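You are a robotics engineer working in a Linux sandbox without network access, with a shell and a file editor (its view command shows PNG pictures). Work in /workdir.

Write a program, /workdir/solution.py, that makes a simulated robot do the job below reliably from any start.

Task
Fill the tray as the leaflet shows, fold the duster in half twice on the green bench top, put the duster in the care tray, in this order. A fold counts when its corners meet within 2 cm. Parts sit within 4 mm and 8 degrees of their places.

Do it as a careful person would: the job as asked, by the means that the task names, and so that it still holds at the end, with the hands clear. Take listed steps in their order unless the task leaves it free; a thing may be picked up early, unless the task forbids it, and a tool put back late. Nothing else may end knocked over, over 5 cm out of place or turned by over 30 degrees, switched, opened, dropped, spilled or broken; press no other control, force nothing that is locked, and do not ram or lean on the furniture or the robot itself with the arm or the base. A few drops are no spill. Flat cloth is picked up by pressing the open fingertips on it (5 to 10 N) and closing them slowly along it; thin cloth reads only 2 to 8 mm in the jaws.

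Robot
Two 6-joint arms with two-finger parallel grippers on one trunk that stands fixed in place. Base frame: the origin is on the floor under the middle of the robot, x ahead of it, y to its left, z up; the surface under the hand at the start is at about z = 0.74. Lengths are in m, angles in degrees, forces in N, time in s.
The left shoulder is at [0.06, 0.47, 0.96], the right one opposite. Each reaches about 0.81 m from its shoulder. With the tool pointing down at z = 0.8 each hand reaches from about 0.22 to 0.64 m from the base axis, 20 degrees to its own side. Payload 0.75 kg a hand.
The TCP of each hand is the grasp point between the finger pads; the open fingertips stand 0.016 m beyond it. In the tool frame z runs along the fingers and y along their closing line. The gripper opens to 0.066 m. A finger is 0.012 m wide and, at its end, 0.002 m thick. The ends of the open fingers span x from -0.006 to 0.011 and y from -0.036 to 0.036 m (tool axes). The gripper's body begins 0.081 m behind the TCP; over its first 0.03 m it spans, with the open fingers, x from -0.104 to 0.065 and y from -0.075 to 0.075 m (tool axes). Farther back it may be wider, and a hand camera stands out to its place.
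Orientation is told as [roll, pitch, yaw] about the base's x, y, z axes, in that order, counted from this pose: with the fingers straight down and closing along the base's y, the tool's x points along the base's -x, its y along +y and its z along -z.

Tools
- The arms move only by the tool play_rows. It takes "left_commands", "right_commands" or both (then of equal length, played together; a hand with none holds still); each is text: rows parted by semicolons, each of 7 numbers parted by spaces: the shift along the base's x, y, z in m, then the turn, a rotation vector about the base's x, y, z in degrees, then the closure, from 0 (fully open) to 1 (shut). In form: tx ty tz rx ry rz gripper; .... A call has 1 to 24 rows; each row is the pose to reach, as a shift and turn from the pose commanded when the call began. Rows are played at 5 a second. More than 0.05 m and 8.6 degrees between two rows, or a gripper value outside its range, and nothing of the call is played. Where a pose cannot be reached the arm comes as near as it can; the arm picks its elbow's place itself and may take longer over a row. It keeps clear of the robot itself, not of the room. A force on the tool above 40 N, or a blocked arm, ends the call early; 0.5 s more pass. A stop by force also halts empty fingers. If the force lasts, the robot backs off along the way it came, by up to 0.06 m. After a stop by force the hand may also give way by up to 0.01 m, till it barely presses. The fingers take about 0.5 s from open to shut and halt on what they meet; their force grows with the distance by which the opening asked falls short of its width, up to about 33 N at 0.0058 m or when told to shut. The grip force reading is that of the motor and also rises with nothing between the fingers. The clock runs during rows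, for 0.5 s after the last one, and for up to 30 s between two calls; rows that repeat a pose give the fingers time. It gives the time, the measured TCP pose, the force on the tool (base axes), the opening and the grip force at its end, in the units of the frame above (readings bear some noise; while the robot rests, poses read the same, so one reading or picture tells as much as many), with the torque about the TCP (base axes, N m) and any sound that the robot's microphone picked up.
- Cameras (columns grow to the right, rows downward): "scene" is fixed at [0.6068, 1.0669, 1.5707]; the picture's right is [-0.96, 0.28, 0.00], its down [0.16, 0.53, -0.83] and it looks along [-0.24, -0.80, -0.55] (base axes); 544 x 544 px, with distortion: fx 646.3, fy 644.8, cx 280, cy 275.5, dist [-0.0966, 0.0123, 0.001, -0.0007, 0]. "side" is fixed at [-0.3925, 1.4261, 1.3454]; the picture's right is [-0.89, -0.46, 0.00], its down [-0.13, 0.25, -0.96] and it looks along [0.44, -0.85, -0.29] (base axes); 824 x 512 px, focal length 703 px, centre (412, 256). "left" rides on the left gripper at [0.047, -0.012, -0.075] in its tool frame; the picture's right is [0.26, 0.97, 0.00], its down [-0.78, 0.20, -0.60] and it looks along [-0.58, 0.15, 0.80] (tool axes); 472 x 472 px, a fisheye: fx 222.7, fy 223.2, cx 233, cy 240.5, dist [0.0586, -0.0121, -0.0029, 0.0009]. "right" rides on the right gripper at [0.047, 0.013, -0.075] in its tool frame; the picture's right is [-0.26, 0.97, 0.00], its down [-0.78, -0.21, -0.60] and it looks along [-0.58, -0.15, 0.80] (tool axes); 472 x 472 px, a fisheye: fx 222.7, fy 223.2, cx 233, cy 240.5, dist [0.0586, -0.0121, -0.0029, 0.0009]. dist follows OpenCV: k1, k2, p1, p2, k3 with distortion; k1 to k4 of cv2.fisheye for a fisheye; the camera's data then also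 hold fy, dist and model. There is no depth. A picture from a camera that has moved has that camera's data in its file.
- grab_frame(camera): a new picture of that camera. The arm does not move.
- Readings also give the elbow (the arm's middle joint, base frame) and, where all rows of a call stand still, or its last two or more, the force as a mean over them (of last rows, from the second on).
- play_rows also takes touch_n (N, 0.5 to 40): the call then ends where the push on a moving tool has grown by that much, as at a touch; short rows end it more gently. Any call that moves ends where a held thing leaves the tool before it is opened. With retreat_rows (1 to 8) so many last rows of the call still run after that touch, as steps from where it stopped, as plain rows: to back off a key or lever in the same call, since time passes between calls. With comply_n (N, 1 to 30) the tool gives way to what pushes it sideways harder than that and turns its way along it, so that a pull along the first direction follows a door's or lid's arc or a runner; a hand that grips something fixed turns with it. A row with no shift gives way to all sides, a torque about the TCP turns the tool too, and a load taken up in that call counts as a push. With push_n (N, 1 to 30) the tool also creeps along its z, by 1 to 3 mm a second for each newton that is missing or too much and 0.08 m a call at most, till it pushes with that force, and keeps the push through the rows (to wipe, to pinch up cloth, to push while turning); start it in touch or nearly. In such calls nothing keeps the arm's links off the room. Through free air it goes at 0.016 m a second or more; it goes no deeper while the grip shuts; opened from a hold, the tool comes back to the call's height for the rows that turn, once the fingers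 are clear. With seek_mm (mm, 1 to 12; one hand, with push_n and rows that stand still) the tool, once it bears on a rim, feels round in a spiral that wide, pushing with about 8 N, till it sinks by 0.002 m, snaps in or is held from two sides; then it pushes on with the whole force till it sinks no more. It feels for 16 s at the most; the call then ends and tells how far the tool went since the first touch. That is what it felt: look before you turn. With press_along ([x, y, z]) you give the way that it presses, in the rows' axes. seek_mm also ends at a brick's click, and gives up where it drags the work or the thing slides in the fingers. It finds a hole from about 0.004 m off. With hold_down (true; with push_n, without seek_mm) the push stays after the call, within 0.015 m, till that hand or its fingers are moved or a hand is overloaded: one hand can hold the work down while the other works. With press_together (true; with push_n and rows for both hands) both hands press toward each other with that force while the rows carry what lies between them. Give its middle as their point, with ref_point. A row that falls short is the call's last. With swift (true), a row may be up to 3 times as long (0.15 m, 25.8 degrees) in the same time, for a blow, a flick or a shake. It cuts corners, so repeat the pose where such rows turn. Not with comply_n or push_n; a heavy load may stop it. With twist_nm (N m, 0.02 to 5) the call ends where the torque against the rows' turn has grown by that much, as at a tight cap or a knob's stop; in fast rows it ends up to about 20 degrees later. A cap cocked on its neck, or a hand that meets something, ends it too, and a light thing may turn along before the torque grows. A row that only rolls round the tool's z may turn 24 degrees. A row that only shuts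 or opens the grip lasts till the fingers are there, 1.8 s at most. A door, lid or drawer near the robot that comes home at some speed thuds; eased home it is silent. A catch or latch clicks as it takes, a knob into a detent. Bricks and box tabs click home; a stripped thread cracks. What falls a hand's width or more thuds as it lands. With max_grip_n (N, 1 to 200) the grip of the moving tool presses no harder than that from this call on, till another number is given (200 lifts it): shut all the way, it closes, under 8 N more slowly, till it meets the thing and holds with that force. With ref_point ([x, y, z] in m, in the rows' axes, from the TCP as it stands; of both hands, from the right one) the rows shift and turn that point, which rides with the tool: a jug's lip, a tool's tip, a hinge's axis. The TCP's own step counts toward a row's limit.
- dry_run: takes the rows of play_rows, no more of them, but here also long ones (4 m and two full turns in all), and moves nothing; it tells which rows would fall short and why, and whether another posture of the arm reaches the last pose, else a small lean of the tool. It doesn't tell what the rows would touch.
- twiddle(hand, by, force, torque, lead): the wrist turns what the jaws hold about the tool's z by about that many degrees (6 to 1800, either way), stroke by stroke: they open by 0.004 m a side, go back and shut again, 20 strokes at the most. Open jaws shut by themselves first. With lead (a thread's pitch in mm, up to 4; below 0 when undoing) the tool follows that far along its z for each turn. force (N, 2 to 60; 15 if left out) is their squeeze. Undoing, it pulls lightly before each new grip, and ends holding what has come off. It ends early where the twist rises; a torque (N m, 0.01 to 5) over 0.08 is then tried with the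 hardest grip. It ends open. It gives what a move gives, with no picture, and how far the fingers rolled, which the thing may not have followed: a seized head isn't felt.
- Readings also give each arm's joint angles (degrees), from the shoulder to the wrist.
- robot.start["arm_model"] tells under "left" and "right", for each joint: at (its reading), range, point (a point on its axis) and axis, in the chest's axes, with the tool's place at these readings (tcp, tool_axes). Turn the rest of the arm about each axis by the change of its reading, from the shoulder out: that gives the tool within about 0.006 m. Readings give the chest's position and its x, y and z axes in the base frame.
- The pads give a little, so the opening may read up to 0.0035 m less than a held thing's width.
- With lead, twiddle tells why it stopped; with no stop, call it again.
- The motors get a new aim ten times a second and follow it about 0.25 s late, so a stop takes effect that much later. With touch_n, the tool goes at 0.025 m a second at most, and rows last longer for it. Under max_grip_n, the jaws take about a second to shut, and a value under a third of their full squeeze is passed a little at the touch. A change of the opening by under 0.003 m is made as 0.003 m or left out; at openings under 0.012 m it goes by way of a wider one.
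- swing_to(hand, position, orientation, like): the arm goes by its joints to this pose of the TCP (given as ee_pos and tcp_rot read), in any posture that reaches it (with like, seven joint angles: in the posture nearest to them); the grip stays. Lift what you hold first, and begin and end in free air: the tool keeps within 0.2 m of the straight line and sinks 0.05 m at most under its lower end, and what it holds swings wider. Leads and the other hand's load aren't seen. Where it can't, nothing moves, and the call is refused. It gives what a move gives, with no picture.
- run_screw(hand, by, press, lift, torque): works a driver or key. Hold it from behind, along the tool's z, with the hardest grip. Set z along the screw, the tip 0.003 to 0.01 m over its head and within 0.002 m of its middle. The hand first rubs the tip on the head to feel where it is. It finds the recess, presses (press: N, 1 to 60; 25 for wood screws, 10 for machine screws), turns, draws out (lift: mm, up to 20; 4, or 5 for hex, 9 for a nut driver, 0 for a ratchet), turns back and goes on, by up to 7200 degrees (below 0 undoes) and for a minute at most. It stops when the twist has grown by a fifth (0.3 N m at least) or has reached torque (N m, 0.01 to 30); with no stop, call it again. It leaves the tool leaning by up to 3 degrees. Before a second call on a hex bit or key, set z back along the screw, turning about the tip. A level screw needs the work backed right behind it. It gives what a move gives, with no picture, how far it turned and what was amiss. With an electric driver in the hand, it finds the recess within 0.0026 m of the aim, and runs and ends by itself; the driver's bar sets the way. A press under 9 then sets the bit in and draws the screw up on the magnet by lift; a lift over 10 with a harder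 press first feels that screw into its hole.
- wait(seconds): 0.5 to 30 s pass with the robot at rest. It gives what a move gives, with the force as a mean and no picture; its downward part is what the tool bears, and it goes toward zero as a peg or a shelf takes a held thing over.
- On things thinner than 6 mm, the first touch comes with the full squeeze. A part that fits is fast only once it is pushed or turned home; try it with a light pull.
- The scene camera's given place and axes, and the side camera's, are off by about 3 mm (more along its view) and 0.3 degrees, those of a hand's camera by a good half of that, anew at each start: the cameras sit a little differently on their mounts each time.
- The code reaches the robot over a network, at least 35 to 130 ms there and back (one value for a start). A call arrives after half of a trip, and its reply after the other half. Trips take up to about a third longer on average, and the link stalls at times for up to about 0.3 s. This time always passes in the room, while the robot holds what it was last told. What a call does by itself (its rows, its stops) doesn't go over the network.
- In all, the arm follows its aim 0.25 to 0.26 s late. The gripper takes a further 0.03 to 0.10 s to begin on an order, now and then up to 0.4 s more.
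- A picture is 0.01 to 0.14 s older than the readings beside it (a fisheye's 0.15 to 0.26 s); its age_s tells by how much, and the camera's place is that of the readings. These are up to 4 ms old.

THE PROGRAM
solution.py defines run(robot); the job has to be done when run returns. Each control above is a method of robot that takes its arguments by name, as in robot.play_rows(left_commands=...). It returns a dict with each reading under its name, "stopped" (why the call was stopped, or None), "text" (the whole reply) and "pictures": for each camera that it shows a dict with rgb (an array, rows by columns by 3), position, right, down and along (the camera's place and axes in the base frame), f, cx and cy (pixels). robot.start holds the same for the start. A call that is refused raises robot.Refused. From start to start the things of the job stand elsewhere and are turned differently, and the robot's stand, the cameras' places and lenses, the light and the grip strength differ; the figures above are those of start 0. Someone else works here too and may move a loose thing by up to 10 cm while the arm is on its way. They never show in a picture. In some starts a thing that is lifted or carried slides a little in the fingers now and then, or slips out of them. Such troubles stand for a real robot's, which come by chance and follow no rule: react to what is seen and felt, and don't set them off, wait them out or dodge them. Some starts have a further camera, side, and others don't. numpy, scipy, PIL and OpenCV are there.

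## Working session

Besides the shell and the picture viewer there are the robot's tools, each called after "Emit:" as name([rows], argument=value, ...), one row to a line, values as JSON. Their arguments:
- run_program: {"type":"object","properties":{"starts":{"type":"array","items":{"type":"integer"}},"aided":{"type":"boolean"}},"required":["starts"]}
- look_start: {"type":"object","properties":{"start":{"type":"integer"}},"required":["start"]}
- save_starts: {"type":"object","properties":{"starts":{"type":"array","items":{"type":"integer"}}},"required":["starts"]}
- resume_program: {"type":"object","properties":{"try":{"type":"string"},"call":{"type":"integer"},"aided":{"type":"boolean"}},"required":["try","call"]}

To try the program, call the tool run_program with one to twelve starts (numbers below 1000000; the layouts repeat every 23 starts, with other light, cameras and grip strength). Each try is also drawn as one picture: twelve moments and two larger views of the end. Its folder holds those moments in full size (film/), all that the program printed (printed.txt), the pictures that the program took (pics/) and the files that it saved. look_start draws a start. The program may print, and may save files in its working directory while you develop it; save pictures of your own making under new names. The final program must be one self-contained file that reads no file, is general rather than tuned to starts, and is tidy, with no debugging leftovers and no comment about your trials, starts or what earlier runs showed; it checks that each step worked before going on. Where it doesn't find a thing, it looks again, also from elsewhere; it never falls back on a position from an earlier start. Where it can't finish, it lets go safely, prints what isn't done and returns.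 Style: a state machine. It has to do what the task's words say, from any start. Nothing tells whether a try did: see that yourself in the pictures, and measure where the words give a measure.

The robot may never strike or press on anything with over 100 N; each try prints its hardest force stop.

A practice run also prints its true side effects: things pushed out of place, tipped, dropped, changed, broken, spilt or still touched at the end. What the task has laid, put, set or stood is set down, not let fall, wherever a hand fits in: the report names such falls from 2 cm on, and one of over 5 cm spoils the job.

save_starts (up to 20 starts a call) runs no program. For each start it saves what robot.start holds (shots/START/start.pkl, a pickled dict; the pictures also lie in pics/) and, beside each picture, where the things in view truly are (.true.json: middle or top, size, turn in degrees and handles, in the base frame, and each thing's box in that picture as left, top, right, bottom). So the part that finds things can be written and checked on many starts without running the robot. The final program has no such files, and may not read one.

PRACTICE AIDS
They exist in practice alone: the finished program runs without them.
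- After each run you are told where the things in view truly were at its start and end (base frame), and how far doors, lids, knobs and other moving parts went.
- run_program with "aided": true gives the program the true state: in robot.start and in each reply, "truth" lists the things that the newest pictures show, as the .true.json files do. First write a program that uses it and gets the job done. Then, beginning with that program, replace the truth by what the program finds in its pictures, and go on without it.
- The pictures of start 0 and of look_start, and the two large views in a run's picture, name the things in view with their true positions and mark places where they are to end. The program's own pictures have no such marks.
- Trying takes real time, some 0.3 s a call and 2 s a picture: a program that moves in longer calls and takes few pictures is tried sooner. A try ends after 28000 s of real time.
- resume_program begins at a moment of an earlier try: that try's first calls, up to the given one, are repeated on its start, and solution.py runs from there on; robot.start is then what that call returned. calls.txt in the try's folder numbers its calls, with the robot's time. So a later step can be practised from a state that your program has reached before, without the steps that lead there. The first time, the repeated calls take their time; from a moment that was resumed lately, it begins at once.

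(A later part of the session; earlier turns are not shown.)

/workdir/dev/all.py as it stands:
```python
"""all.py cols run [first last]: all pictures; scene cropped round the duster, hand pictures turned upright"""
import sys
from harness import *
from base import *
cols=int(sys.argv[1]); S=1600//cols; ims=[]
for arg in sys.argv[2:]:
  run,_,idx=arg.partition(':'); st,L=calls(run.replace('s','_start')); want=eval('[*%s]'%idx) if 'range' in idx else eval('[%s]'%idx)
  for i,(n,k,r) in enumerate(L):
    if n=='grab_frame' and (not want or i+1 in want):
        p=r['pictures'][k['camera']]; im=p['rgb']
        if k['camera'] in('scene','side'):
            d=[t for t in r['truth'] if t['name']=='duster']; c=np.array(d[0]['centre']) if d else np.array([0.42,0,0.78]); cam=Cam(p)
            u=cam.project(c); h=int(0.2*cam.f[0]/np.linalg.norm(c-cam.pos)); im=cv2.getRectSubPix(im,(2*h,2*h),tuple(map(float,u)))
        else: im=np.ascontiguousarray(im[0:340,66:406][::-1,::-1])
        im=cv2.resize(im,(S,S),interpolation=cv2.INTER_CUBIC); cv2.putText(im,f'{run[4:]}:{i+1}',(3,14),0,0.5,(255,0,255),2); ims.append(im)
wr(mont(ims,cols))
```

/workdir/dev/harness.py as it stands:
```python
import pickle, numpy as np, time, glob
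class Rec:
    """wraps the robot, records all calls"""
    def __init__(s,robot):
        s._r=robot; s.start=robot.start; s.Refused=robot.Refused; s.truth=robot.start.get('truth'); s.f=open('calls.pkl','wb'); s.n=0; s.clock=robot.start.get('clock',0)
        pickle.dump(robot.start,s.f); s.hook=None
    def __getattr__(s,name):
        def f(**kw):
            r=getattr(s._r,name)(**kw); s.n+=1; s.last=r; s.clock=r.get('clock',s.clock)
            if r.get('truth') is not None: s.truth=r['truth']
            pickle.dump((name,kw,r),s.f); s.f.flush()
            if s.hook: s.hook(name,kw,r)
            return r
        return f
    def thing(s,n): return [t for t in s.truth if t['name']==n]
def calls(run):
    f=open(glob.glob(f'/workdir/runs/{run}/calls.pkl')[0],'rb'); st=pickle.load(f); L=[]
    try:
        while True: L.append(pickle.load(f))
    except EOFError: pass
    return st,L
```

```bash
cd /workdir && cat src/s1_core.py src/s3b_outline.py dev/ev.py dev/cx.py
```

```text
from enum import Enum, auto

import cv2
import numpy as np
from scipy.spatial.transform import Rotation

BENCH_Z = 0.74
FULL_OPEN = 0.066
TIP = 0.016                       # the fingertips stand this far beyond the TCP
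UP = np.array([0.0, 0.0, 1.0])
FINGERS_DOWN = np.diag([-1.0, 1.0, -1.0])


class Setback(Exception):
    """A step did not work; the state machine decides what comes next."""


# ---------------------------------------------------------------- geometry

def unit(v):
    v = np.asarray(v, float)
    return v / (np.linalg.norm(v, axis=-1, keepdims=True) + 1e-12)


def dist(a, b):
    return float(np.linalg.norm(np.subtract(a, b)))


def heading(v):
    return float(np.degrees(np.arctan2(v[1], v[0])))


def along(angle):
    return np.array([np.cos(np.radians(angle)), np.sin(np.radians(angle)), 0.0])


def wrap(angle, period=360):
    return (angle + period / 2) % period - period / 2


def at(xy, height=0.0):
    """The point so high above the bench."""
    return np.array([xy[0], xy[1], BENCH_Z + height])


def turn(vector):
    return Rotation.from_rotvec(vector, degrees=True).as_matrix()


def turn_vector(rot):
    return Rotation.from_matrix(rot).as_rotvec(degrees=True)


def pose(pos, rot=np.eye(3)):
    frame = np.eye(4)
    frame[:3, :3], frame[:3, 3] = rot, pos
    return frame


def apply(frame, points):
    return np.asarray(points) @ frame[:3, :3].T + frame[:3, 3]


def inverse(frame):
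    return pose(-frame[:3, :3].T @ frame[:3, 3], frame[:3, :3].T)


def shifted(frame, shift):
    return pose(frame[:3, 3] + shift, frame[:3, :3])


def raised(frame, height):
    """The frame, lifted if it is lower than so much above the bench."""
    return shifted(frame, UP * max(0.0, BENCH_Z + height - frame[2, 3]))


def tilt(frame):
    return float(np.degrees(np.arccos(np.clip(frame[2, 2], -1, 1))))


def from_line(points, start, end):
    """How far these points are from a stretch of line."""
    run = np.subtract(end, start)
    share = np.clip((points - start) @ run / (run @ run + 1e-12), 0, 1)
    return np.linalg.norm(points - start - share[..., None] * run, axis=-1)


def nudged(frame, step):
    """The frame shifted (m) and turned about its own origin (degrees)."""
    return pose(frame[:3, 3] + step[:3], turn(step[3:]) @ frame[:3, :3])


def offset(start, end):
    """The step that nudges start into end."""
    return np.r_[end[:3, 3] - start[:3, 3], turn_vector(end[:3, :3] @ start[:3, :3].T)]


def tool(pos, yaw=0.0, lean=0.0, toward=None):
    """A TCP pose with the fingers down, their tips leaning toward a heading."""
    axis = along((yaw if toward is None else toward) - 90)
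    return pose(pos, turn(lean * axis) @ turn(yaw * UP) @ FINGERS_DOWN)


# ---------------------------------------------------------------- the arms

class Arm:
    """Kinematics of one arm, with a model of how the true hand lies off its readings.

    The model's terms: six joint offsets, four sags under gravity, an offset of the tool and one of the shoulder."""

    JOINTS = [0, 1, 3, 4, 5, 6]
    LONGEST = 0.582               # from shoulder to wrist, with some bend left in the elbow
    SPREAD = np.array([1.3, 1.0, 1.0, 4.0, 2.0, 2.5] + [1.2] * 4
                      + [0.003] * 3 + [0.3, 0.3, 0.5] + [0.002] * 3 + [0.3] * 3)

    def __init__(self, side, start):
        model = start["arm_model"][side]
        chest = pose(start["chest position"], np.array(start["chest axes"]).T)
        self.side = side
        self.axis = unit(np.array(model["axis"])[self.JOINTS] @ chest[:3, :3].T)
        self.point = apply(chest, np.array(model["point"])[self.JOINTS])
        self.zero = np.array(model["at"])[self.JOINTS]
        self.range = np.array(model["range"])[self.JOINTS]
        self.home = chest @ pose(model["tcp"], Rotation.from_matrix(np.array(model["tool_axes"]).T).as_matrix())
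        self.shoulder = self.point[1]
        self.errors = np.zeros(len(self.SPREAD))
        self.camera_shift = np.zeros(3)
        self.bench_tone = None    # the bench's colour in this hand's camera
        self.aim_width = start[side + "_gripper_width"]
        self.read(start)

    def read(self, reply):
        side = self.side
        rot = Rotation.from_euler("xyz", reply[side + "_tcp_rot"], degrees=True).as_matrix()
        self.reading = pose(reply[side + "_ee_pos"], rot @ FINGERS_DOWN)
        self.joints = np.array(reply[side + "_joint angles"])[self.JOINTS]
        self.width = reply[side + "_gripper_width"]
        self.force = np.array(reply[side + "_ft_force"])
        self.torque = np.array(reply[side + "_torque"])

    def chain(self, joints):
        """The TCP pose, and each joint's axis and a point on it."""
        rot, shift, axes, points = np.eye(3), np.zeros(3), [], []
        for axis, point, step in zip(self.axis, self.point, turn(self.axis * (joints - self.zero)[:, None])):
            axes.append(rot @ axis)
            points.append(rot @ point + shift)
            shift = shift + rot @ (point - step @ point)
            rot = rot @ step
        return pose(shift, rot) @ self.home, np.array(axes), np.array(points)

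    @staticmethod
    def jacobian(tcp, axes, points):
        return np.vstack([np.radians(np.cross(axes, tcp[:3, 3] - points)).T, axes.T])

    def correction(self, joints):
        """The transform from read to true poses in this posture, and its slope by the model's terms."""
        tcp, axes, points = self.chain(joints)
        e = self.errors
        lever = np.einsum("ij,ij->i", np.cross(tcp[:3, 3] - points[1:5], -UP), axes[1:5])
        true, axes, points = self.chain(joints + e[:6] + np.r_[0, e[6:10] * lever, 0])
        stand = pose(self.shoulder + e[16:19], turn(e[19:])) @ pose(-self.shoulder)
        true = stand @ true @ pose(e[10:13], turn(e[13:16]))
        by_joint = self.jacobian(true, axes, points)
        by_stand = np.eye(6)
        by_stand[:3, 3:] = np.radians(np.cross(np.eye(3), true[:3, 3] - self.shoulder)).T
        slope = np.hstack([by_joint, by_joint[:, 1:5] * lever, np.kron(np.eye(2), true[:3, :3]), by_stand])
        return true @ inverse(tcp), slope

    @property
    def pose(self):
        return self.correction(self.joints)[0] @ self.reading

    @property
    def pos(self):
        return self.pose[:3, 3]

    def solve(self, target, joints):
        """Joint angles for a read pose, found from a nearby posture."""
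        for _ in range(25):
            tcp, axes, points = self.chain(joints)
            weight = np.array([200.0] * 3 + [1.0] * 3)
            miss = offset(tcp, target) * weight
            if np.abs(miss).max() < 0.02:
                break
            slope = self.jacobian(tcp, axes, points) * weight[:, None]
            step = np.linalg.solve(slope.T @ slope + 1e-3 * np.eye(6), slope.T @ miss)
            joints = joints + step * min(1, 25 / np.abs(step).max())
        return joints

    def as_read(self, target, joints):
        """The reading at which the hand truly stands at target, and the joint angles there."""
        aim = target
        for _ in range(2):
            joints = self.solve(aim, joints)
            aim = inverse(self.correction(joints)[0]) @ target
        return aim, joints

    def azimuth(self, pos):
        return heading(np.subtract(pos[:2], self.shoulder[:2]))

    def stretch(self, target):
        """How far the wrist is from the shoulder."""
        return dist(apply(target, [0, 0, -0.2]), self.shoulder)

    def reaches(self, target):
        return self.stretch(target) < self.LONGEST


# ---------------------------------------------------------------- the duster as it lies

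SIDE = 0.288                      # the duster's side


class Tip:
    """A point of the outline that may be one of the duster's corners."""

    def __init__(self, ring, index):
        around = np.roll(ring, -index, axis=0)
        self.index, self.pos = index, at(around[0])
        self.angles = [wrap(heading(around[-n] - around[0]) - heading(around[n] - around[0]) - 180) + 180 for n in (6, 12, 25)]
        self.inward = heading(unit(around[15] - around[0]) + unit(around[-15] - around[0]))
        self.bent = sum(from_line(side, side[0], side[-1]).max() for side in (around[3:30], around[-30:-3]))
        near, middle, _ = self.angles
        self.odds = np.exp(-(max(near - 105, 0) / 25) ** 2 - (max(middle - 97, 0) / 20) ** 2) / (1 + (self.bent / 0.012) ** 2)


class Outline:
    """The duster's outline, put together from pictures. Its ring runs anticlockwise."""

    STEP, FIRST = 0.002, np.array([0.14, -0.7])
    GRID = np.stack(np.meshgrid(np.arange(0.14, 0.82, STEP), np.arange(-0.7, 0.66, STEP), [BENCH_Z + 0.002]), axis=-1)[:, :, 0]

    def __init__(self, pictures, floor=0.0):
        sums, weights = np.zeros(self.GRID.shape), np.full(self.GRID.shape[:2], 1e-9)
        for picture in pictures:
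            pixels = picture.pixels(self.GRID + UP * floor)
            weight = sample(picture.open, pixels) * (0.3 / np.linalg.norm(self.GRID - picture.pos, axis=2)) ** 6
            likes = np.dstack([picture.like(COLOUR[name]) for name in ("cloth", "bench", "wood")])
            sums, weights = sums + weight[..., None] * sample(likes, pixels), weights + weight
        cloth, bench, wood = np.moveaxis(sums, 2, 0) / weights
        votes = cloth - np.maximum(np.maximum(bench, wood), 0.25)
        self.known = weights > 0.01
        mask = np.uint8((votes > 0) & self.known)
        contours, _ = cv2.findContours(cv2.morphologyEx(mask, cv2.MORPH_CLOSE, np.ones((3, 3))), cv2.RETR_EXTERNAL, cv2.CHAIN_APPROX_NONE)
        contour = max(contours, key=cv2.contourArea, default=np.zeros((1, 1, 2), np.int32))
        self.area = cv2.contourArea(contour) * self.STEP ** 2
        self.found = self.area > 0.006
        if self.found:
            self.mask = cv2.drawContours(0 * mask, [contour], 0, 1, -1)
            self.middle = at(self.GRID[self.mask > 0].mean(axis=0))
            self.unseen = self.GRID[(cv2.dilate(self.mask, np.ones((5, 5))) > 0) & ~self.known]
            self.ring = self.trace(contour[:, 0] if cv2.contourArea(contour, True) > 0 else contour[::-1, 0], votes)
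            self.corners, self.stray = self.quad()
            self.cuts = np.array([self.gap(corner) for corner in self.corners])

    def trace(self, cells, votes):
        """Evenly spaced points along the line where the votes change sign."""
        votes = cv2.GaussianBlur(votes.astype(np.float32), (0, 0), 0.7)
        field, points = np.dstack([votes, *np.gradient(votes)[::-1]]), cells.astype(float)
        for _ in range(2):
            vote, slope = np.split(sample(field, points), [1], axis=1)
            points -= np.clip(vote * slope / ((slope ** 2).sum(axis=1, keepdims=True) + 0.01), -0.6, 0.6)
        points = sum(np.roll(points, n, axis=0) for n in (-1, 0, 0, 1)) / 4 * self.STEP + self.FIRST
        run = np.cumsum(np.linalg.norm(points - np.roll(points, 1, axis=0), axis=1))
        return np.stack([np.interp(np.arange(0, run[-1], self.STEP), run, c, period=run[-1]) for c in points.T], axis=1)

    def tips(self):
        ahead, behind = (np.roll(self.ring, n, axis=0) - self.ring for n in (-8, 8))
        sharp = (unit(ahead) * unit(behind)).sum(axis=1) - 2 * (ahead[:, 0] * behind[:, 1] < ahead[:, 1] * behind[:, 0])
        peak = sharp >= np.max([np.roll(sharp, n) for n in range(-10, 11)], axis=0)
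        return [Tip(self.ring, i) for i in np.flatnonzero(peak & (sharp > -0.87))]

    def evenness(self, first, last):
        """How much the outline from one tip to another looks like a whole side of the duster."""
        between = np.roll(self.ring, -first.index, axis=0)[:(last.index - first.index) % len(self.ring) + 1]
        bow = from_line(between, between[0], between[-1]).max()
        length = np.interp(dist(first.pos, last.pos) / SIDE, [0.7, 0.9, 1.04, 1.1], [0, 1, 1, 0])
        return first.odds * last.odds * length / (1 + (bow / 0.025) ** 4)

    def quad(self):
        """Four corners that span the outline, anticlockwise, and how far the outline strays from their sides."""
        corners = cv2.boxPoints(cv2.minAreaRect(self.ring.astype(np.float32))).astype(float)
        corners = corners[np.argsort([heading(c - self.middle[:2]) for c in corners])]
        for _ in range(3):
            away = np.array([from_line(self.ring, a, b) for a, b in zip(corners, np.roll(corners, -1, axis=0))])
            lines = []
            for i in range(4):
                own = self.ring[away.argmin(axis=0) == i]
                if len(own) < 10:
                    return np.array([at(c) for c in corners]), 1.0
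                dx, dy, x, y = cv2.fitLine(own.astype(np.float32), cv2.DIST_L1, 0, 1e-4, 1e-3)[:, 0]
                lines.append(np.cross([x, y, 1], [x + dx, y + dy, 1]))
            meets = np.cross(np.roll(lines, 1, axis=0), lines)
            corners = meets[:, :2] / (meets[:, 2:] + 1e-12)
        return np.array([at(c) for c in corners]), float(away.min(axis=0).max())

    def side(self, facing):
        """The ends of the side that faces nearest to a heading."""
        ends = zip(self.corners, np.roll(self.corners, -1, axis=0))
        return min(ends, key=lambda side: abs(wrap(heading(side[1] - side[0]) - 90 - facing)))

    def misfit(self, length, breadth):
        """How far the four sides and the diagonals are from those of a rectangle."""
        sides = np.linalg.norm(self.corners - np.roll(self.corners, 1, axis=0), axis=1)
        skew = abs(dist(*self.corners[::2]) - dist(*self.corners[1::2])) / 2
        return max(skew, min(np.abs(np.roll(sides, n) - [length, breadth] * 2).max() for n in (0, 1)))

    def gap(self, point):
        return float(np.linalg.norm(self.ring - point[:2], axis=1).min())

    def measure(self, start, end):
        """A side that should run from start to end: the frame at its true middle, with x along it and y inward."""
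        half, frame = dist(start, end) / 2, pose((start + end) / 2, turn(UP * heading(end - start)))
        x, y = ((self.ring - frame[:2, 3]) @ frame[:2, :2]).T
        ends = [x[(np.abs(x - sign * half) < 0.022) & (np.abs(y - 0.027) < 0.015)] for sign in (-1, 1)]
        flanks = [y[(np.abs(x - place) < 0.018) & (np.abs(y) < 0.022)] for place in (0.028 - half, 0, half - 0.028)]
        if min(map(len, ends + flanks)) < 8:
            return None
        first, middle, last = map(np.median, flanks)
        return frame @ pose([sum(map(np.median, ends)) / 2, middle, 0], turn(UP * heading([2 * half - 0.056, last - first])))

    def corner(self, guess, one, other):
        """The true place of a corner near the guess, from which the sides run in these two directions."""
        axes = np.array([one, other])
        for reach in (0.03, 0.012):
            local = (self.ring - guess[:2]) @ axes[:, :2].T
            facing = (np.roll(local, -2, axis=0) - np.roll(local, 2, axis=0)) ** 2
            sides = [local[(np.abs(local[:, 1 - i] - 0.02) < reach + 0.002) & (np.abs(local[:, i]) < reach) & (facing[:, i] < facing[:, 1 - i]), i] for i in (0, 1)]
            if min(map(len, sides)) < 5:
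                return None
            guess = guess + np.array([np.median(side) for side in sides]) @ axes
        return guess
"""runs the real program, with a log (log.txt) of states and stops"""
import sol
from sol import *
from harness import *
np.set_printoptions(precision=1,suppress=True,linewidth=200)
K=np.r_[[1e3]*3,1,1,1]
LOG=None
def log(*a): print('%d %.0f'%(REC.n,REC.clock),*a,file=LOG,flush=True)
def spy(cls,name,say):
    f=getattr(cls,name)
    def g(self,*a,**k):
        r=f(self,*a,**k); t=say(self,r,*a,**k)
        if t: log('  ',name,t)
        return r
    setattr(cls,name,g)
def prepare(robot):
    global LOG,REC
    LOG=open('log.txt','w'); REC=Rec(robot); job=Job(REC)
    def hook(n,k,r):
        if r.get('stopped'): log('     stop',r['stopped'][:110])
        if 'seek_mm' in k: log('     seek',[v for q,v in r.items() if 'went' in q])
    REC.hook=hook
    job.handlers0=dict(job.handlers)
    for s,h in list(job.handlers.items()):
        def g(s=s,h=h):
            log(s.name)
            try: return getattr(h.__self__,h.__name__)() if hasattr(h,'__self__') else h()
            except Setback as e: log('SETBACK',str(e)[:150]); raise
        g.__self__=h.__self__; job.handlers[s]=g
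    spy(Body,'come_down',lambda s,r,arm,T,**k:str(offset(T,arm.pose)*K))
    spy(Site,'see_load',lambda s,r,p:str(offset(tool([0,0,0]),inverse(s.load.frame))*K))
    spy(Filling,'choose',lambda s,r:r is State.PICK and '%s %s %s yaw %.0f lean %.0f %s'%(s.part.name,s.arm.side,s.mark.pos[:2]*1000,heading(s.grasp[:3,1])-90,180-tilt(s.grasp),s.direct))
    spy(Filling,'survey',lambda s,r:' '.join('%s%s%.2f'%(m.shape.name[:2],m.pos[:2]*1000,m.quality) for m in s.site.parts+[s.site.tray]))
    def rel(s,r,width):
        return None
    f0=Body.shift
    def shift(self,steps,**o):
        r=f0(self,steps,**o); st=job.site
        if 'touch_n' in o and st.load and st.tray_seen is not None: log('   in pocket',apply(inverse(st.tray_seen@TRAY.seat(st.filled)),st.load.pose[:3,3])*1000)
        return r
    Body.shift=shift
    spy(Filling,'is_seated',lambda s,r,*a:str(r))
    return job
def run(robot):
    job=prepare(robot); job.run(); log('END',job.site.filled,time.process_time())
"""cloth experiments: survey, parts cleared away with the truth"""
import ev, traceback
from ev import *
from data import NAME
def corners():
    d=ev.REC.thing('duster'); return np.array(d[0]['own_corners']) if d else None
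def dus(tag,job=None,cam=None):
    if cam: job.body.call('grab_frame',camera=cam)
    d=ev.REC.thing('duster')
    log('  TRUE',tag,d and (' '.join('(%d %d %d)'%tuple(x) for x in corners()*1000),d[0]['lies_open'],d[0]['top_z']))
def clear(job):
    b=job.body; job.body.call('grab_frame',camera='scene')
    T=[t for t in ev.REC.start['truth']+ev.REC.truth if t['name'] in NAME]; P=[]
    for t in T:
        if all(dist(t['centre'],u['centre'])>0.01 for u in P): P.append(t)
    for k,t in enumerate(sorted(P,key=lambda t:-t['foot_top_z'][1])):
        p=at(t['centre'],NAME[t['name']].grip-0.005); arm=b.left if p[1]>-0.03 else b.right; b.park(b.other(arm)); s=np.sign(arm.shoulder[1])
        h=job.folding.leaning(arm,p,arm.azimuth(p))
        b.move({arm:[raised(arm.pose,0.14),(raised(h,0.13),FULL_OPEN),h]},step=0.049,rest=1); b.grip({arm:0})
        b.move({arm:[raised(h,0.15),tool([0.3+0.05*k,0.75*s,0.88]),tool([0.3+0.05*k,0.75*s,0.8])]},step=0.049); b.grip({arm:FULL_OPEN},rest=0)
    job.site.parts=[]
def begin(robot):
    job=prepare(robot); job.handlers[State.SURVEY](); clear(job); log('place',job.folding.place*1000)
    def say(s,o,*a):
        c,st=o.quad(); dus('look')
        return 'area %.2f stray %.0f quad %s'%(o.area/SIDE**2,st*1000,(c[:,:2]*1000).ravel())
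    spy(Folding,'look',say)
    spy(Folding,'pinch',lambda s,r,arm,*a,**k:'%s %.1f'%(arm.side,arm.width*1000))
    spy(Folding,'spread',lambda s,r:' '.join('%s%s'%(a.side,h[:2,3]*1000) for a,h in s.grasps.items()))
    return job
def flatten(job,n=14):
    state=State.SPREAD
    for _ in range(n):
        try: state=job.handlers[state]()
        except Setback as e:
            job.folding.release(job.body.arms); state=State.SPREAD
        if state is State.FOLD: return True
def crumple(job):
    f=job.folding; b=job.body; r=f.random; o=f.outline
    for _ in range(200):
        p=at(o.middle[:2]+r.uniform(-0.12,0.12,2)); h=f.level(b.left,p,r.uniform(0,180))
        if o.covers(p) and h is not None: break
    f.grasps={b.left:h}
    try:
        f.take(); q=at((r.uniform(0.38,0.5),r.uniform(0.0,0.25)))
        b.move({b.left:[f.leaning(b.left,x,0) for x in (p+UP*0.3,q+UP*0.33,q+UP*0.12)]})
    except Setback: pass
    f.release([b.left]); o.middle=q
def run(robot):
    job=begin(robot); job.folding.random=np.random.default_rng(int(abs(robot.start['left_ee_pos'][0])*1e4))
    for k in range(2):
        log('FLAT',flatten(job))
        if k==0: crumple(job)
```

```bash
cd /workdir && cat dev/e23.py dev/e24.py dev/t23.py; ls runs | tail -20
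```

```text
from e22 import *
def drape(job,w,inset,leans,give=0.004,push=10):
    f=job.folding; b=job.body; H=f.hands; L,R=arms=b.arms; f.INSET=(0.014,0.0); lean=dict(zip(arms,leans)); hands=f.aim()
    for a,i in zip(arms,inset):
        yaw=heading(hands[a][:3,1])-90; hands[a]=over(apply(hands[a],FINGERTIPS[:3,3])+i*along(yaw),yaw,lean[a])
    H.press(hands,w,push); b.picture(L); H.stroke(hands,0,push); span=dist(fingertips(L),fingertips(R)); e=unit(fingertips(R)-fingertips(L))*give
    b.shift({L:[UP*0.012+e,UP*0.03+e,UP*0.05+e],R:[UP*0.012-e,UP*0.03-e,UP*0.05-e]}); T(job,'pinched %.1f %.1f span %.0f'%(L.width*1e3,R.width*1e3,span*1e3)); b.picture(L)
    H.carry({a:[shifted(a.pose,UP*0.1)] for a in arms})
    def paths(course): return {a:[pose(at((f.front+x,f.place[1]+s*span/2),z),turn([0,t,0]))@over(np.zeros(3),-90*s,lean[a]) for x,z,t in course] for a,s in f.both()}
    H.carry(paths([(0.1,0.16,0),(-0.03,0.16,10)]),step=0.025); T(job,'gap'); log(R.force-L.force); b.picture(L)
    H.carry(paths([(-0.03,0.075,15),(0.03,0.07,25),(0.09,0.05,30),(0.15,0.02,30),(0.18,0.008,30),(0.19,0.003,30)]),step=0.018); T(job,'laid')
    H.release(arms,0.022,np.array([1.3,0,0])); f.folds,f.crease,f.spot=2,0.0,at((f.front+0.14,f.place[1])); f.review()
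def run(robot):
    job=start(robot,'049_start2'); f=job.folding; f.folds=1; f.look(); v=variant()
    [lambda:drape(job,0.066,(0.03,0.016),(22,36)),lambda:drape(job,0.066,(0.03,0.016),(22,36),push=20),lambda:drape(job,0.05,(0.03,0.016),(22,36),push=14)][v]()
from cy import *
from rs import resume
def variant(): return int(os.path.basename(os.getcwd())[:3])-int(open('/workdir/dev/first').read())
def start(robot,run,front=None):
    job=resume(robot,run); spies(job); job.site.tray=Mark(TRAY,pickle.load(open(f'/workdir/runs/{run}/tray.pkl','rb'))); job.site.look=lambda *a,**k:None
    job.site.edge=Mark(BENCH,pose([front,0,0]) if front else pickle.load(open(f'/workdir/runs/{run}/edge.pkl','rb')))
    f=job.folding; f.spot=at((0.42,0)); return job
def run(robot):
    job=start(robot,'049_start2',0.234); f=job.folding; f.folds=1; f.facing=-90
    if variant()==0: go(job,State.REVIEW,5)
    else:
        take=f.take; f.take=lambda hands,w:take(hands,0.02); go(job,State.SPREAD,8)
"""t23.py cols run:all.. -> top maps with the following pinch spots"""
from tops import *
cols=int(sys.argv[1]); ims=[]
for a in sys.argv[2:]:
    run,idx=a.split(':'); R=Run(run.replace('s','_start')); looks=R.looks()
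    for n in (looks[:int(idx[3:] or 99)] if idx.startswith('all') else eval('['+idx+']')):
        P=R.group(n); o=Outline(P)
        if not o.found: continue
        im,px=top(P,o.middle,0.22,0.44*cols/1600)
        for t in o.tips():
            if t.odds>0.05: cv2.putText(im,'%d'%(t.odds*100),px(t.pos),0,0.4,(255,255,255),1)
        c=[p.corners for p in P if p.corners is not None]
        for i,q in enumerate(c[0] if c else []): cv2.circle(im,px(q),3,[(0,0,255),(255,0,0)][i%2],-1)
        tag=''
        for l in R.log:
            w=l.split()
            if int(w[0])==n and w[2]=='choose_tips':
                tag=w[3]+(w[4] if w[3]=='way' else '')
                for m in re.findall(r'\[([^\]]*)\]',l): cv2.drawMarker(im,px(np.array(m.split(),float)/1e3),(0,0,0),cv2.MARKER_CROSS,8,2)
            elif int(w[0])==n and w[2] in('SLIDE','FOLD','STOW','IRON'): tag=w[2]
        cv2.putText(im,f'{R.name[9:]}:{n} {tag}',(3,14),0,0.5,(255,0,255),2); ims.append(im)
wr(mont(ims,cols))
049_start7
049_start8
049_start9
050_start2
051_start2
052_start2
053_start2
054_start2
055_start2
056_start2
057_start2
058_start2
059_start2
060_start2
061_start2
062_start2
063_start2
064_start2
065_start2
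066_start2
```

```bash
cd /workdir && cat dev/hp.py dev/full.py dev/tops.py; cat runs/056_start2/log.txt | cut -c1-220; ls runs/056_start2/pics | head -40; grep -n "class State" -A22 src/s4_parts.py
```

```text
"""hp.py cols run[:first[:last]].. -> all hand pictures of runs from a call on"""
import sys,subprocess
from harness import calls
A=[]
for a in sys.argv[2:]:
    w=a.split(':'); st,L=calls(w[0].replace('s','_start')); lo=int(w[1]) if len(w)>1 else 0; hi=int(w[2]) if len(w)>2 else 9999
    A.append(w[0]+':'+','.join(str(i+1) for i,c in enumerate(L) if c[0]=='grab_frame' and c[1]['camera']!='scene' and lo<=i+1<=hi))
subprocess.run(['python3','/workdir/dev/full.py',sys.argv[1]]+A)
"""full.py cols run:n,n -> whole hand pictures (upright), scene crops"""
import sys
s=open('/workdir/dev/all.py').read().replace('im[0:340,66:406]','im[0:472,0:472]'); exec(s)
"""tops.py cols run:n,n -> top-down maps of the looks that ended at call n (all looks if 'all')"""
import sys,re
from data import *
from base import mont,wr
class Run:
    def __init__(s,run):
        s.name=run; s.st,s.L=calls(run); s.arms={h:Arm(h,s.st) for h in('left','right')}
        f=f'/workdir/runs/{run}/cal.pkl'
        try:
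            for h,(e,c) in pickle.load(open(f,'rb')).items(): s.arms[h].errors,s.arms[h].camera_shift=e,c
        except FileNotFoundError:
            from replay import Replay,Stop
            job=Job(Replay(run)); job.filling.survey(); s.arms={a.side:a for a in job.body.arms}
            pickle.dump({h:(a.errors,a.camera_shift) for h,a in s.arms.items()},open(f,'wb'))
        s.log=open(f'/workdir/runs/{run}/log.txt').read().splitlines()
    def pic(s,n):
        for name,k,r in s.L[n-1::-1]:
            if 'left_ee_pos' in r:
                for a in s.arms.values(): a.read(r)
                break
        name,k,r=s.L[n-1]; p=Picture(r['pictures'][k['camera']],s.arms[k['camera']]); p.truth=r.get('truth'); p.i=n
        d=[t for t in p.truth or [] if t['name']=='duster']; p.corners=np.array(d[0]['own_corners']) if d else None
        return p
    def group(s,n):
        P=[]
        while s.L[n-1][0]=='grab_frame' or (s.L[n-2][0]=='grab_frame' and s.L[n-3][0]=='grab_frame'):
            if s.L[n-1][0]=='grab_frame' and s.L[n-1][1]['camera'] in s.arms: P.append(s.pic(n))
            n-=1
        return P
    def looks(s): return [int(l.split()[0]) for l in s.log if ' look area' in l]
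def top(P,mid,half=0.2,res=0.001,z=0.741):
    X,Y=np.meshgrid(np.arange(half,-half,-res)+mid[0],np.arange(half,-half,-res)+mid[1],indexing='ij'); G=np.dstack([X,Y,0*X+z])
    W=0;I=0
    for p in P:
        u=p.pixels(G); w=(sample(p.open,u)+1e-4)*(0.3/np.linalg.norm(G-p.pos,axis=2))**30; W=W+w; I=I+w[...,None]*sample(p.rgb,u)
    return np.uint8(I/W[...,None]),lambda q:(int((mid[1]+half-q[1])/res),int((mid[0]+half-q[0])/res))
def show(R,n,half=0.2,res=0.001,mid=None):
    P=R.group(n); o=Outline(P); im,px=top(P,o.middle if mid is None else mid,half,res)
    for q in o.ring[::2]: cv2.circle(im,px(q),0,(255,0,0),-1)
    for t in o.tips(): cv2.putText(im,'%d'%(t.odds*100),px(t.pos),0,0.45,(255,255,255),1)
    c=[p.corners for p in P if p.corners is not None]
    for q in (c[0] if c else []): cv2.circle(im,px(q),3,(0,0,255),-1)
    cv2.putText(im,f'{R.name[9:]}:{n}',(3,14),0,0.5,(255,0,255),2); return im
if __name__=='__main__':
    cols=int(sys.argv[1]); ims=[]
    for a in sys.argv[2:]:
        run,idx=a.split(':'); R=Run(run.replace('s','_start'))
        for n in (R.looks()[:int(idx[3:] or 99)] if idx.startswith('all') else eval('['+idx+']')): ims.append(show(R,n,res=0.4*cols/1600))
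    wr(mont(ims,cols))
3 430   TRUE look ('(256 61 749) (543 81 742) (542 85 741) (253 57 741)', 0.49, 0.755)
3 430    look area 0.51 stray 7 fit 11 cuts [2.4637 4.3089 9.9802 5.2967] front 234 quad [273. -79. 570. -65. 557.  88. 260.  61.] GAPS 21:4 30:9
6 432    aim [408.9327  75.8995 740.    ] -84.9 [422.064  -70.2838 740.    ] -264.9
9 439    come_down [-0.6484 -0.4989  0.3053 -0.0218  0.0478 -0.0809]
10 442    come_down [-0.2182 -0.2229  0.9173 -0.1245 -0.1827  0.2436]
17 456   TRUE pinched 1.9 2.7 span 88 ('(280 67 749) (519 87 742) (518 90 741) (272 60 741)', 0.43, 0.777)
17 456        [406.5066  46.2615 764.3556] [419.6878 -54.0004 765.2958] 21:3 30:13
21 460   TRUE gap ('(198 76 783) (214 77 792) (210 89 786) (202 58 761)', 0.08, 0.923)
21 460        [207.0572  40.0011 911.6601] [208.2374 -41.5224 911.5899] 10:18 20:18 21:14 30:29 31:38 32:41
21 460 [0.5 5.5 0.4]
24 465   TRUE laid ('(287 84 747) (290 81 741) (291 88 742) (265 60 741)', 0.26, 0.763)
24 465        [419.4517  42.4542 749.3592] [419.8376 -44.072  748.818 ] 10:7 20:8 21:7 30:33 31:33 32:38
29 471   TRUE look ('(284 83 748) (289 81 741) (289 88 742) (264 59 741)', 0.27, 0.76)
29 471    look area 0.28 stray 20 fit 28 cuts [ 2.6287  4.2377  8.0889 26.0624] front 234 quad [284. -71. 437. -63. 439.  80. 267.  87.] GAPS 10:9 20:9 21:7 30:32 31:33 32:38
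280_right.json
280_right.png
282_left.json
282_left.png
283_right.json
283_right.png
285_left.json
285_left.png
286_right.json
286_right.png
294_left.json
294_left.png
298_scene.json
298_scene.png
299_left.json
299_left.png
302_scene.json
302_scene.png
303_left.json
303_left.png
305_scene.json
305_scene.png
309_left.json
309_left.png
310_right.json
310_right.png
5:class State(Enum):
6-    SURVEY = auto()
7-    CHOOSE = auto()
8-    SEARCH = auto()
9-    PICK = auto()
10-    RELAY = auto()
11-    INSERT = auto()
12-    CHECK = auto()
13-    SPREAD = auto()
14-    DRAG = auto()
15-    HANG = auto()
16-    SLIDE = auto()
17-    FOLD = auto()
18-    REFOLD = auto()
19-    REVIEW = auto()
20-    STOW = auto()
21-    CONFIRM = auto()
22-    DONE = auto()
23-
24-
25-class Filling:
26-    """Puts the parts into their pockets. Only the right hand reaches the tray, so the left one hands parts on by the bench."""
27-
```

```bash
cd /workdir/dev && python3 full.py 2 056s2:14,17,21,28 2>&1 | tail -3; grep -n "grab" ../runs/056_start2/calls.txt | tail -12
```

```text
240:240 430.4 s grab_frame
241:241 430.5 s grab_frame
243:243 432.4 s grab_frame
244:244 432.5 s grab_frame
252:252 445.8 s grab_frame
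255:255 455.7 s grab_frame
256:256 455.7 s grab_frame
259:259 460.3 s grab_frame
260:260 460.3 s grab_frame
262:262 465.4 s grab_frame
266:266 471.5 s grab_frame
267:267 471.6 s grab_frame
```

```bash
cd /workdir/dev && python3 hp.py 3 056s2 2>&1 | tail -3
```

```text
(no output)
```

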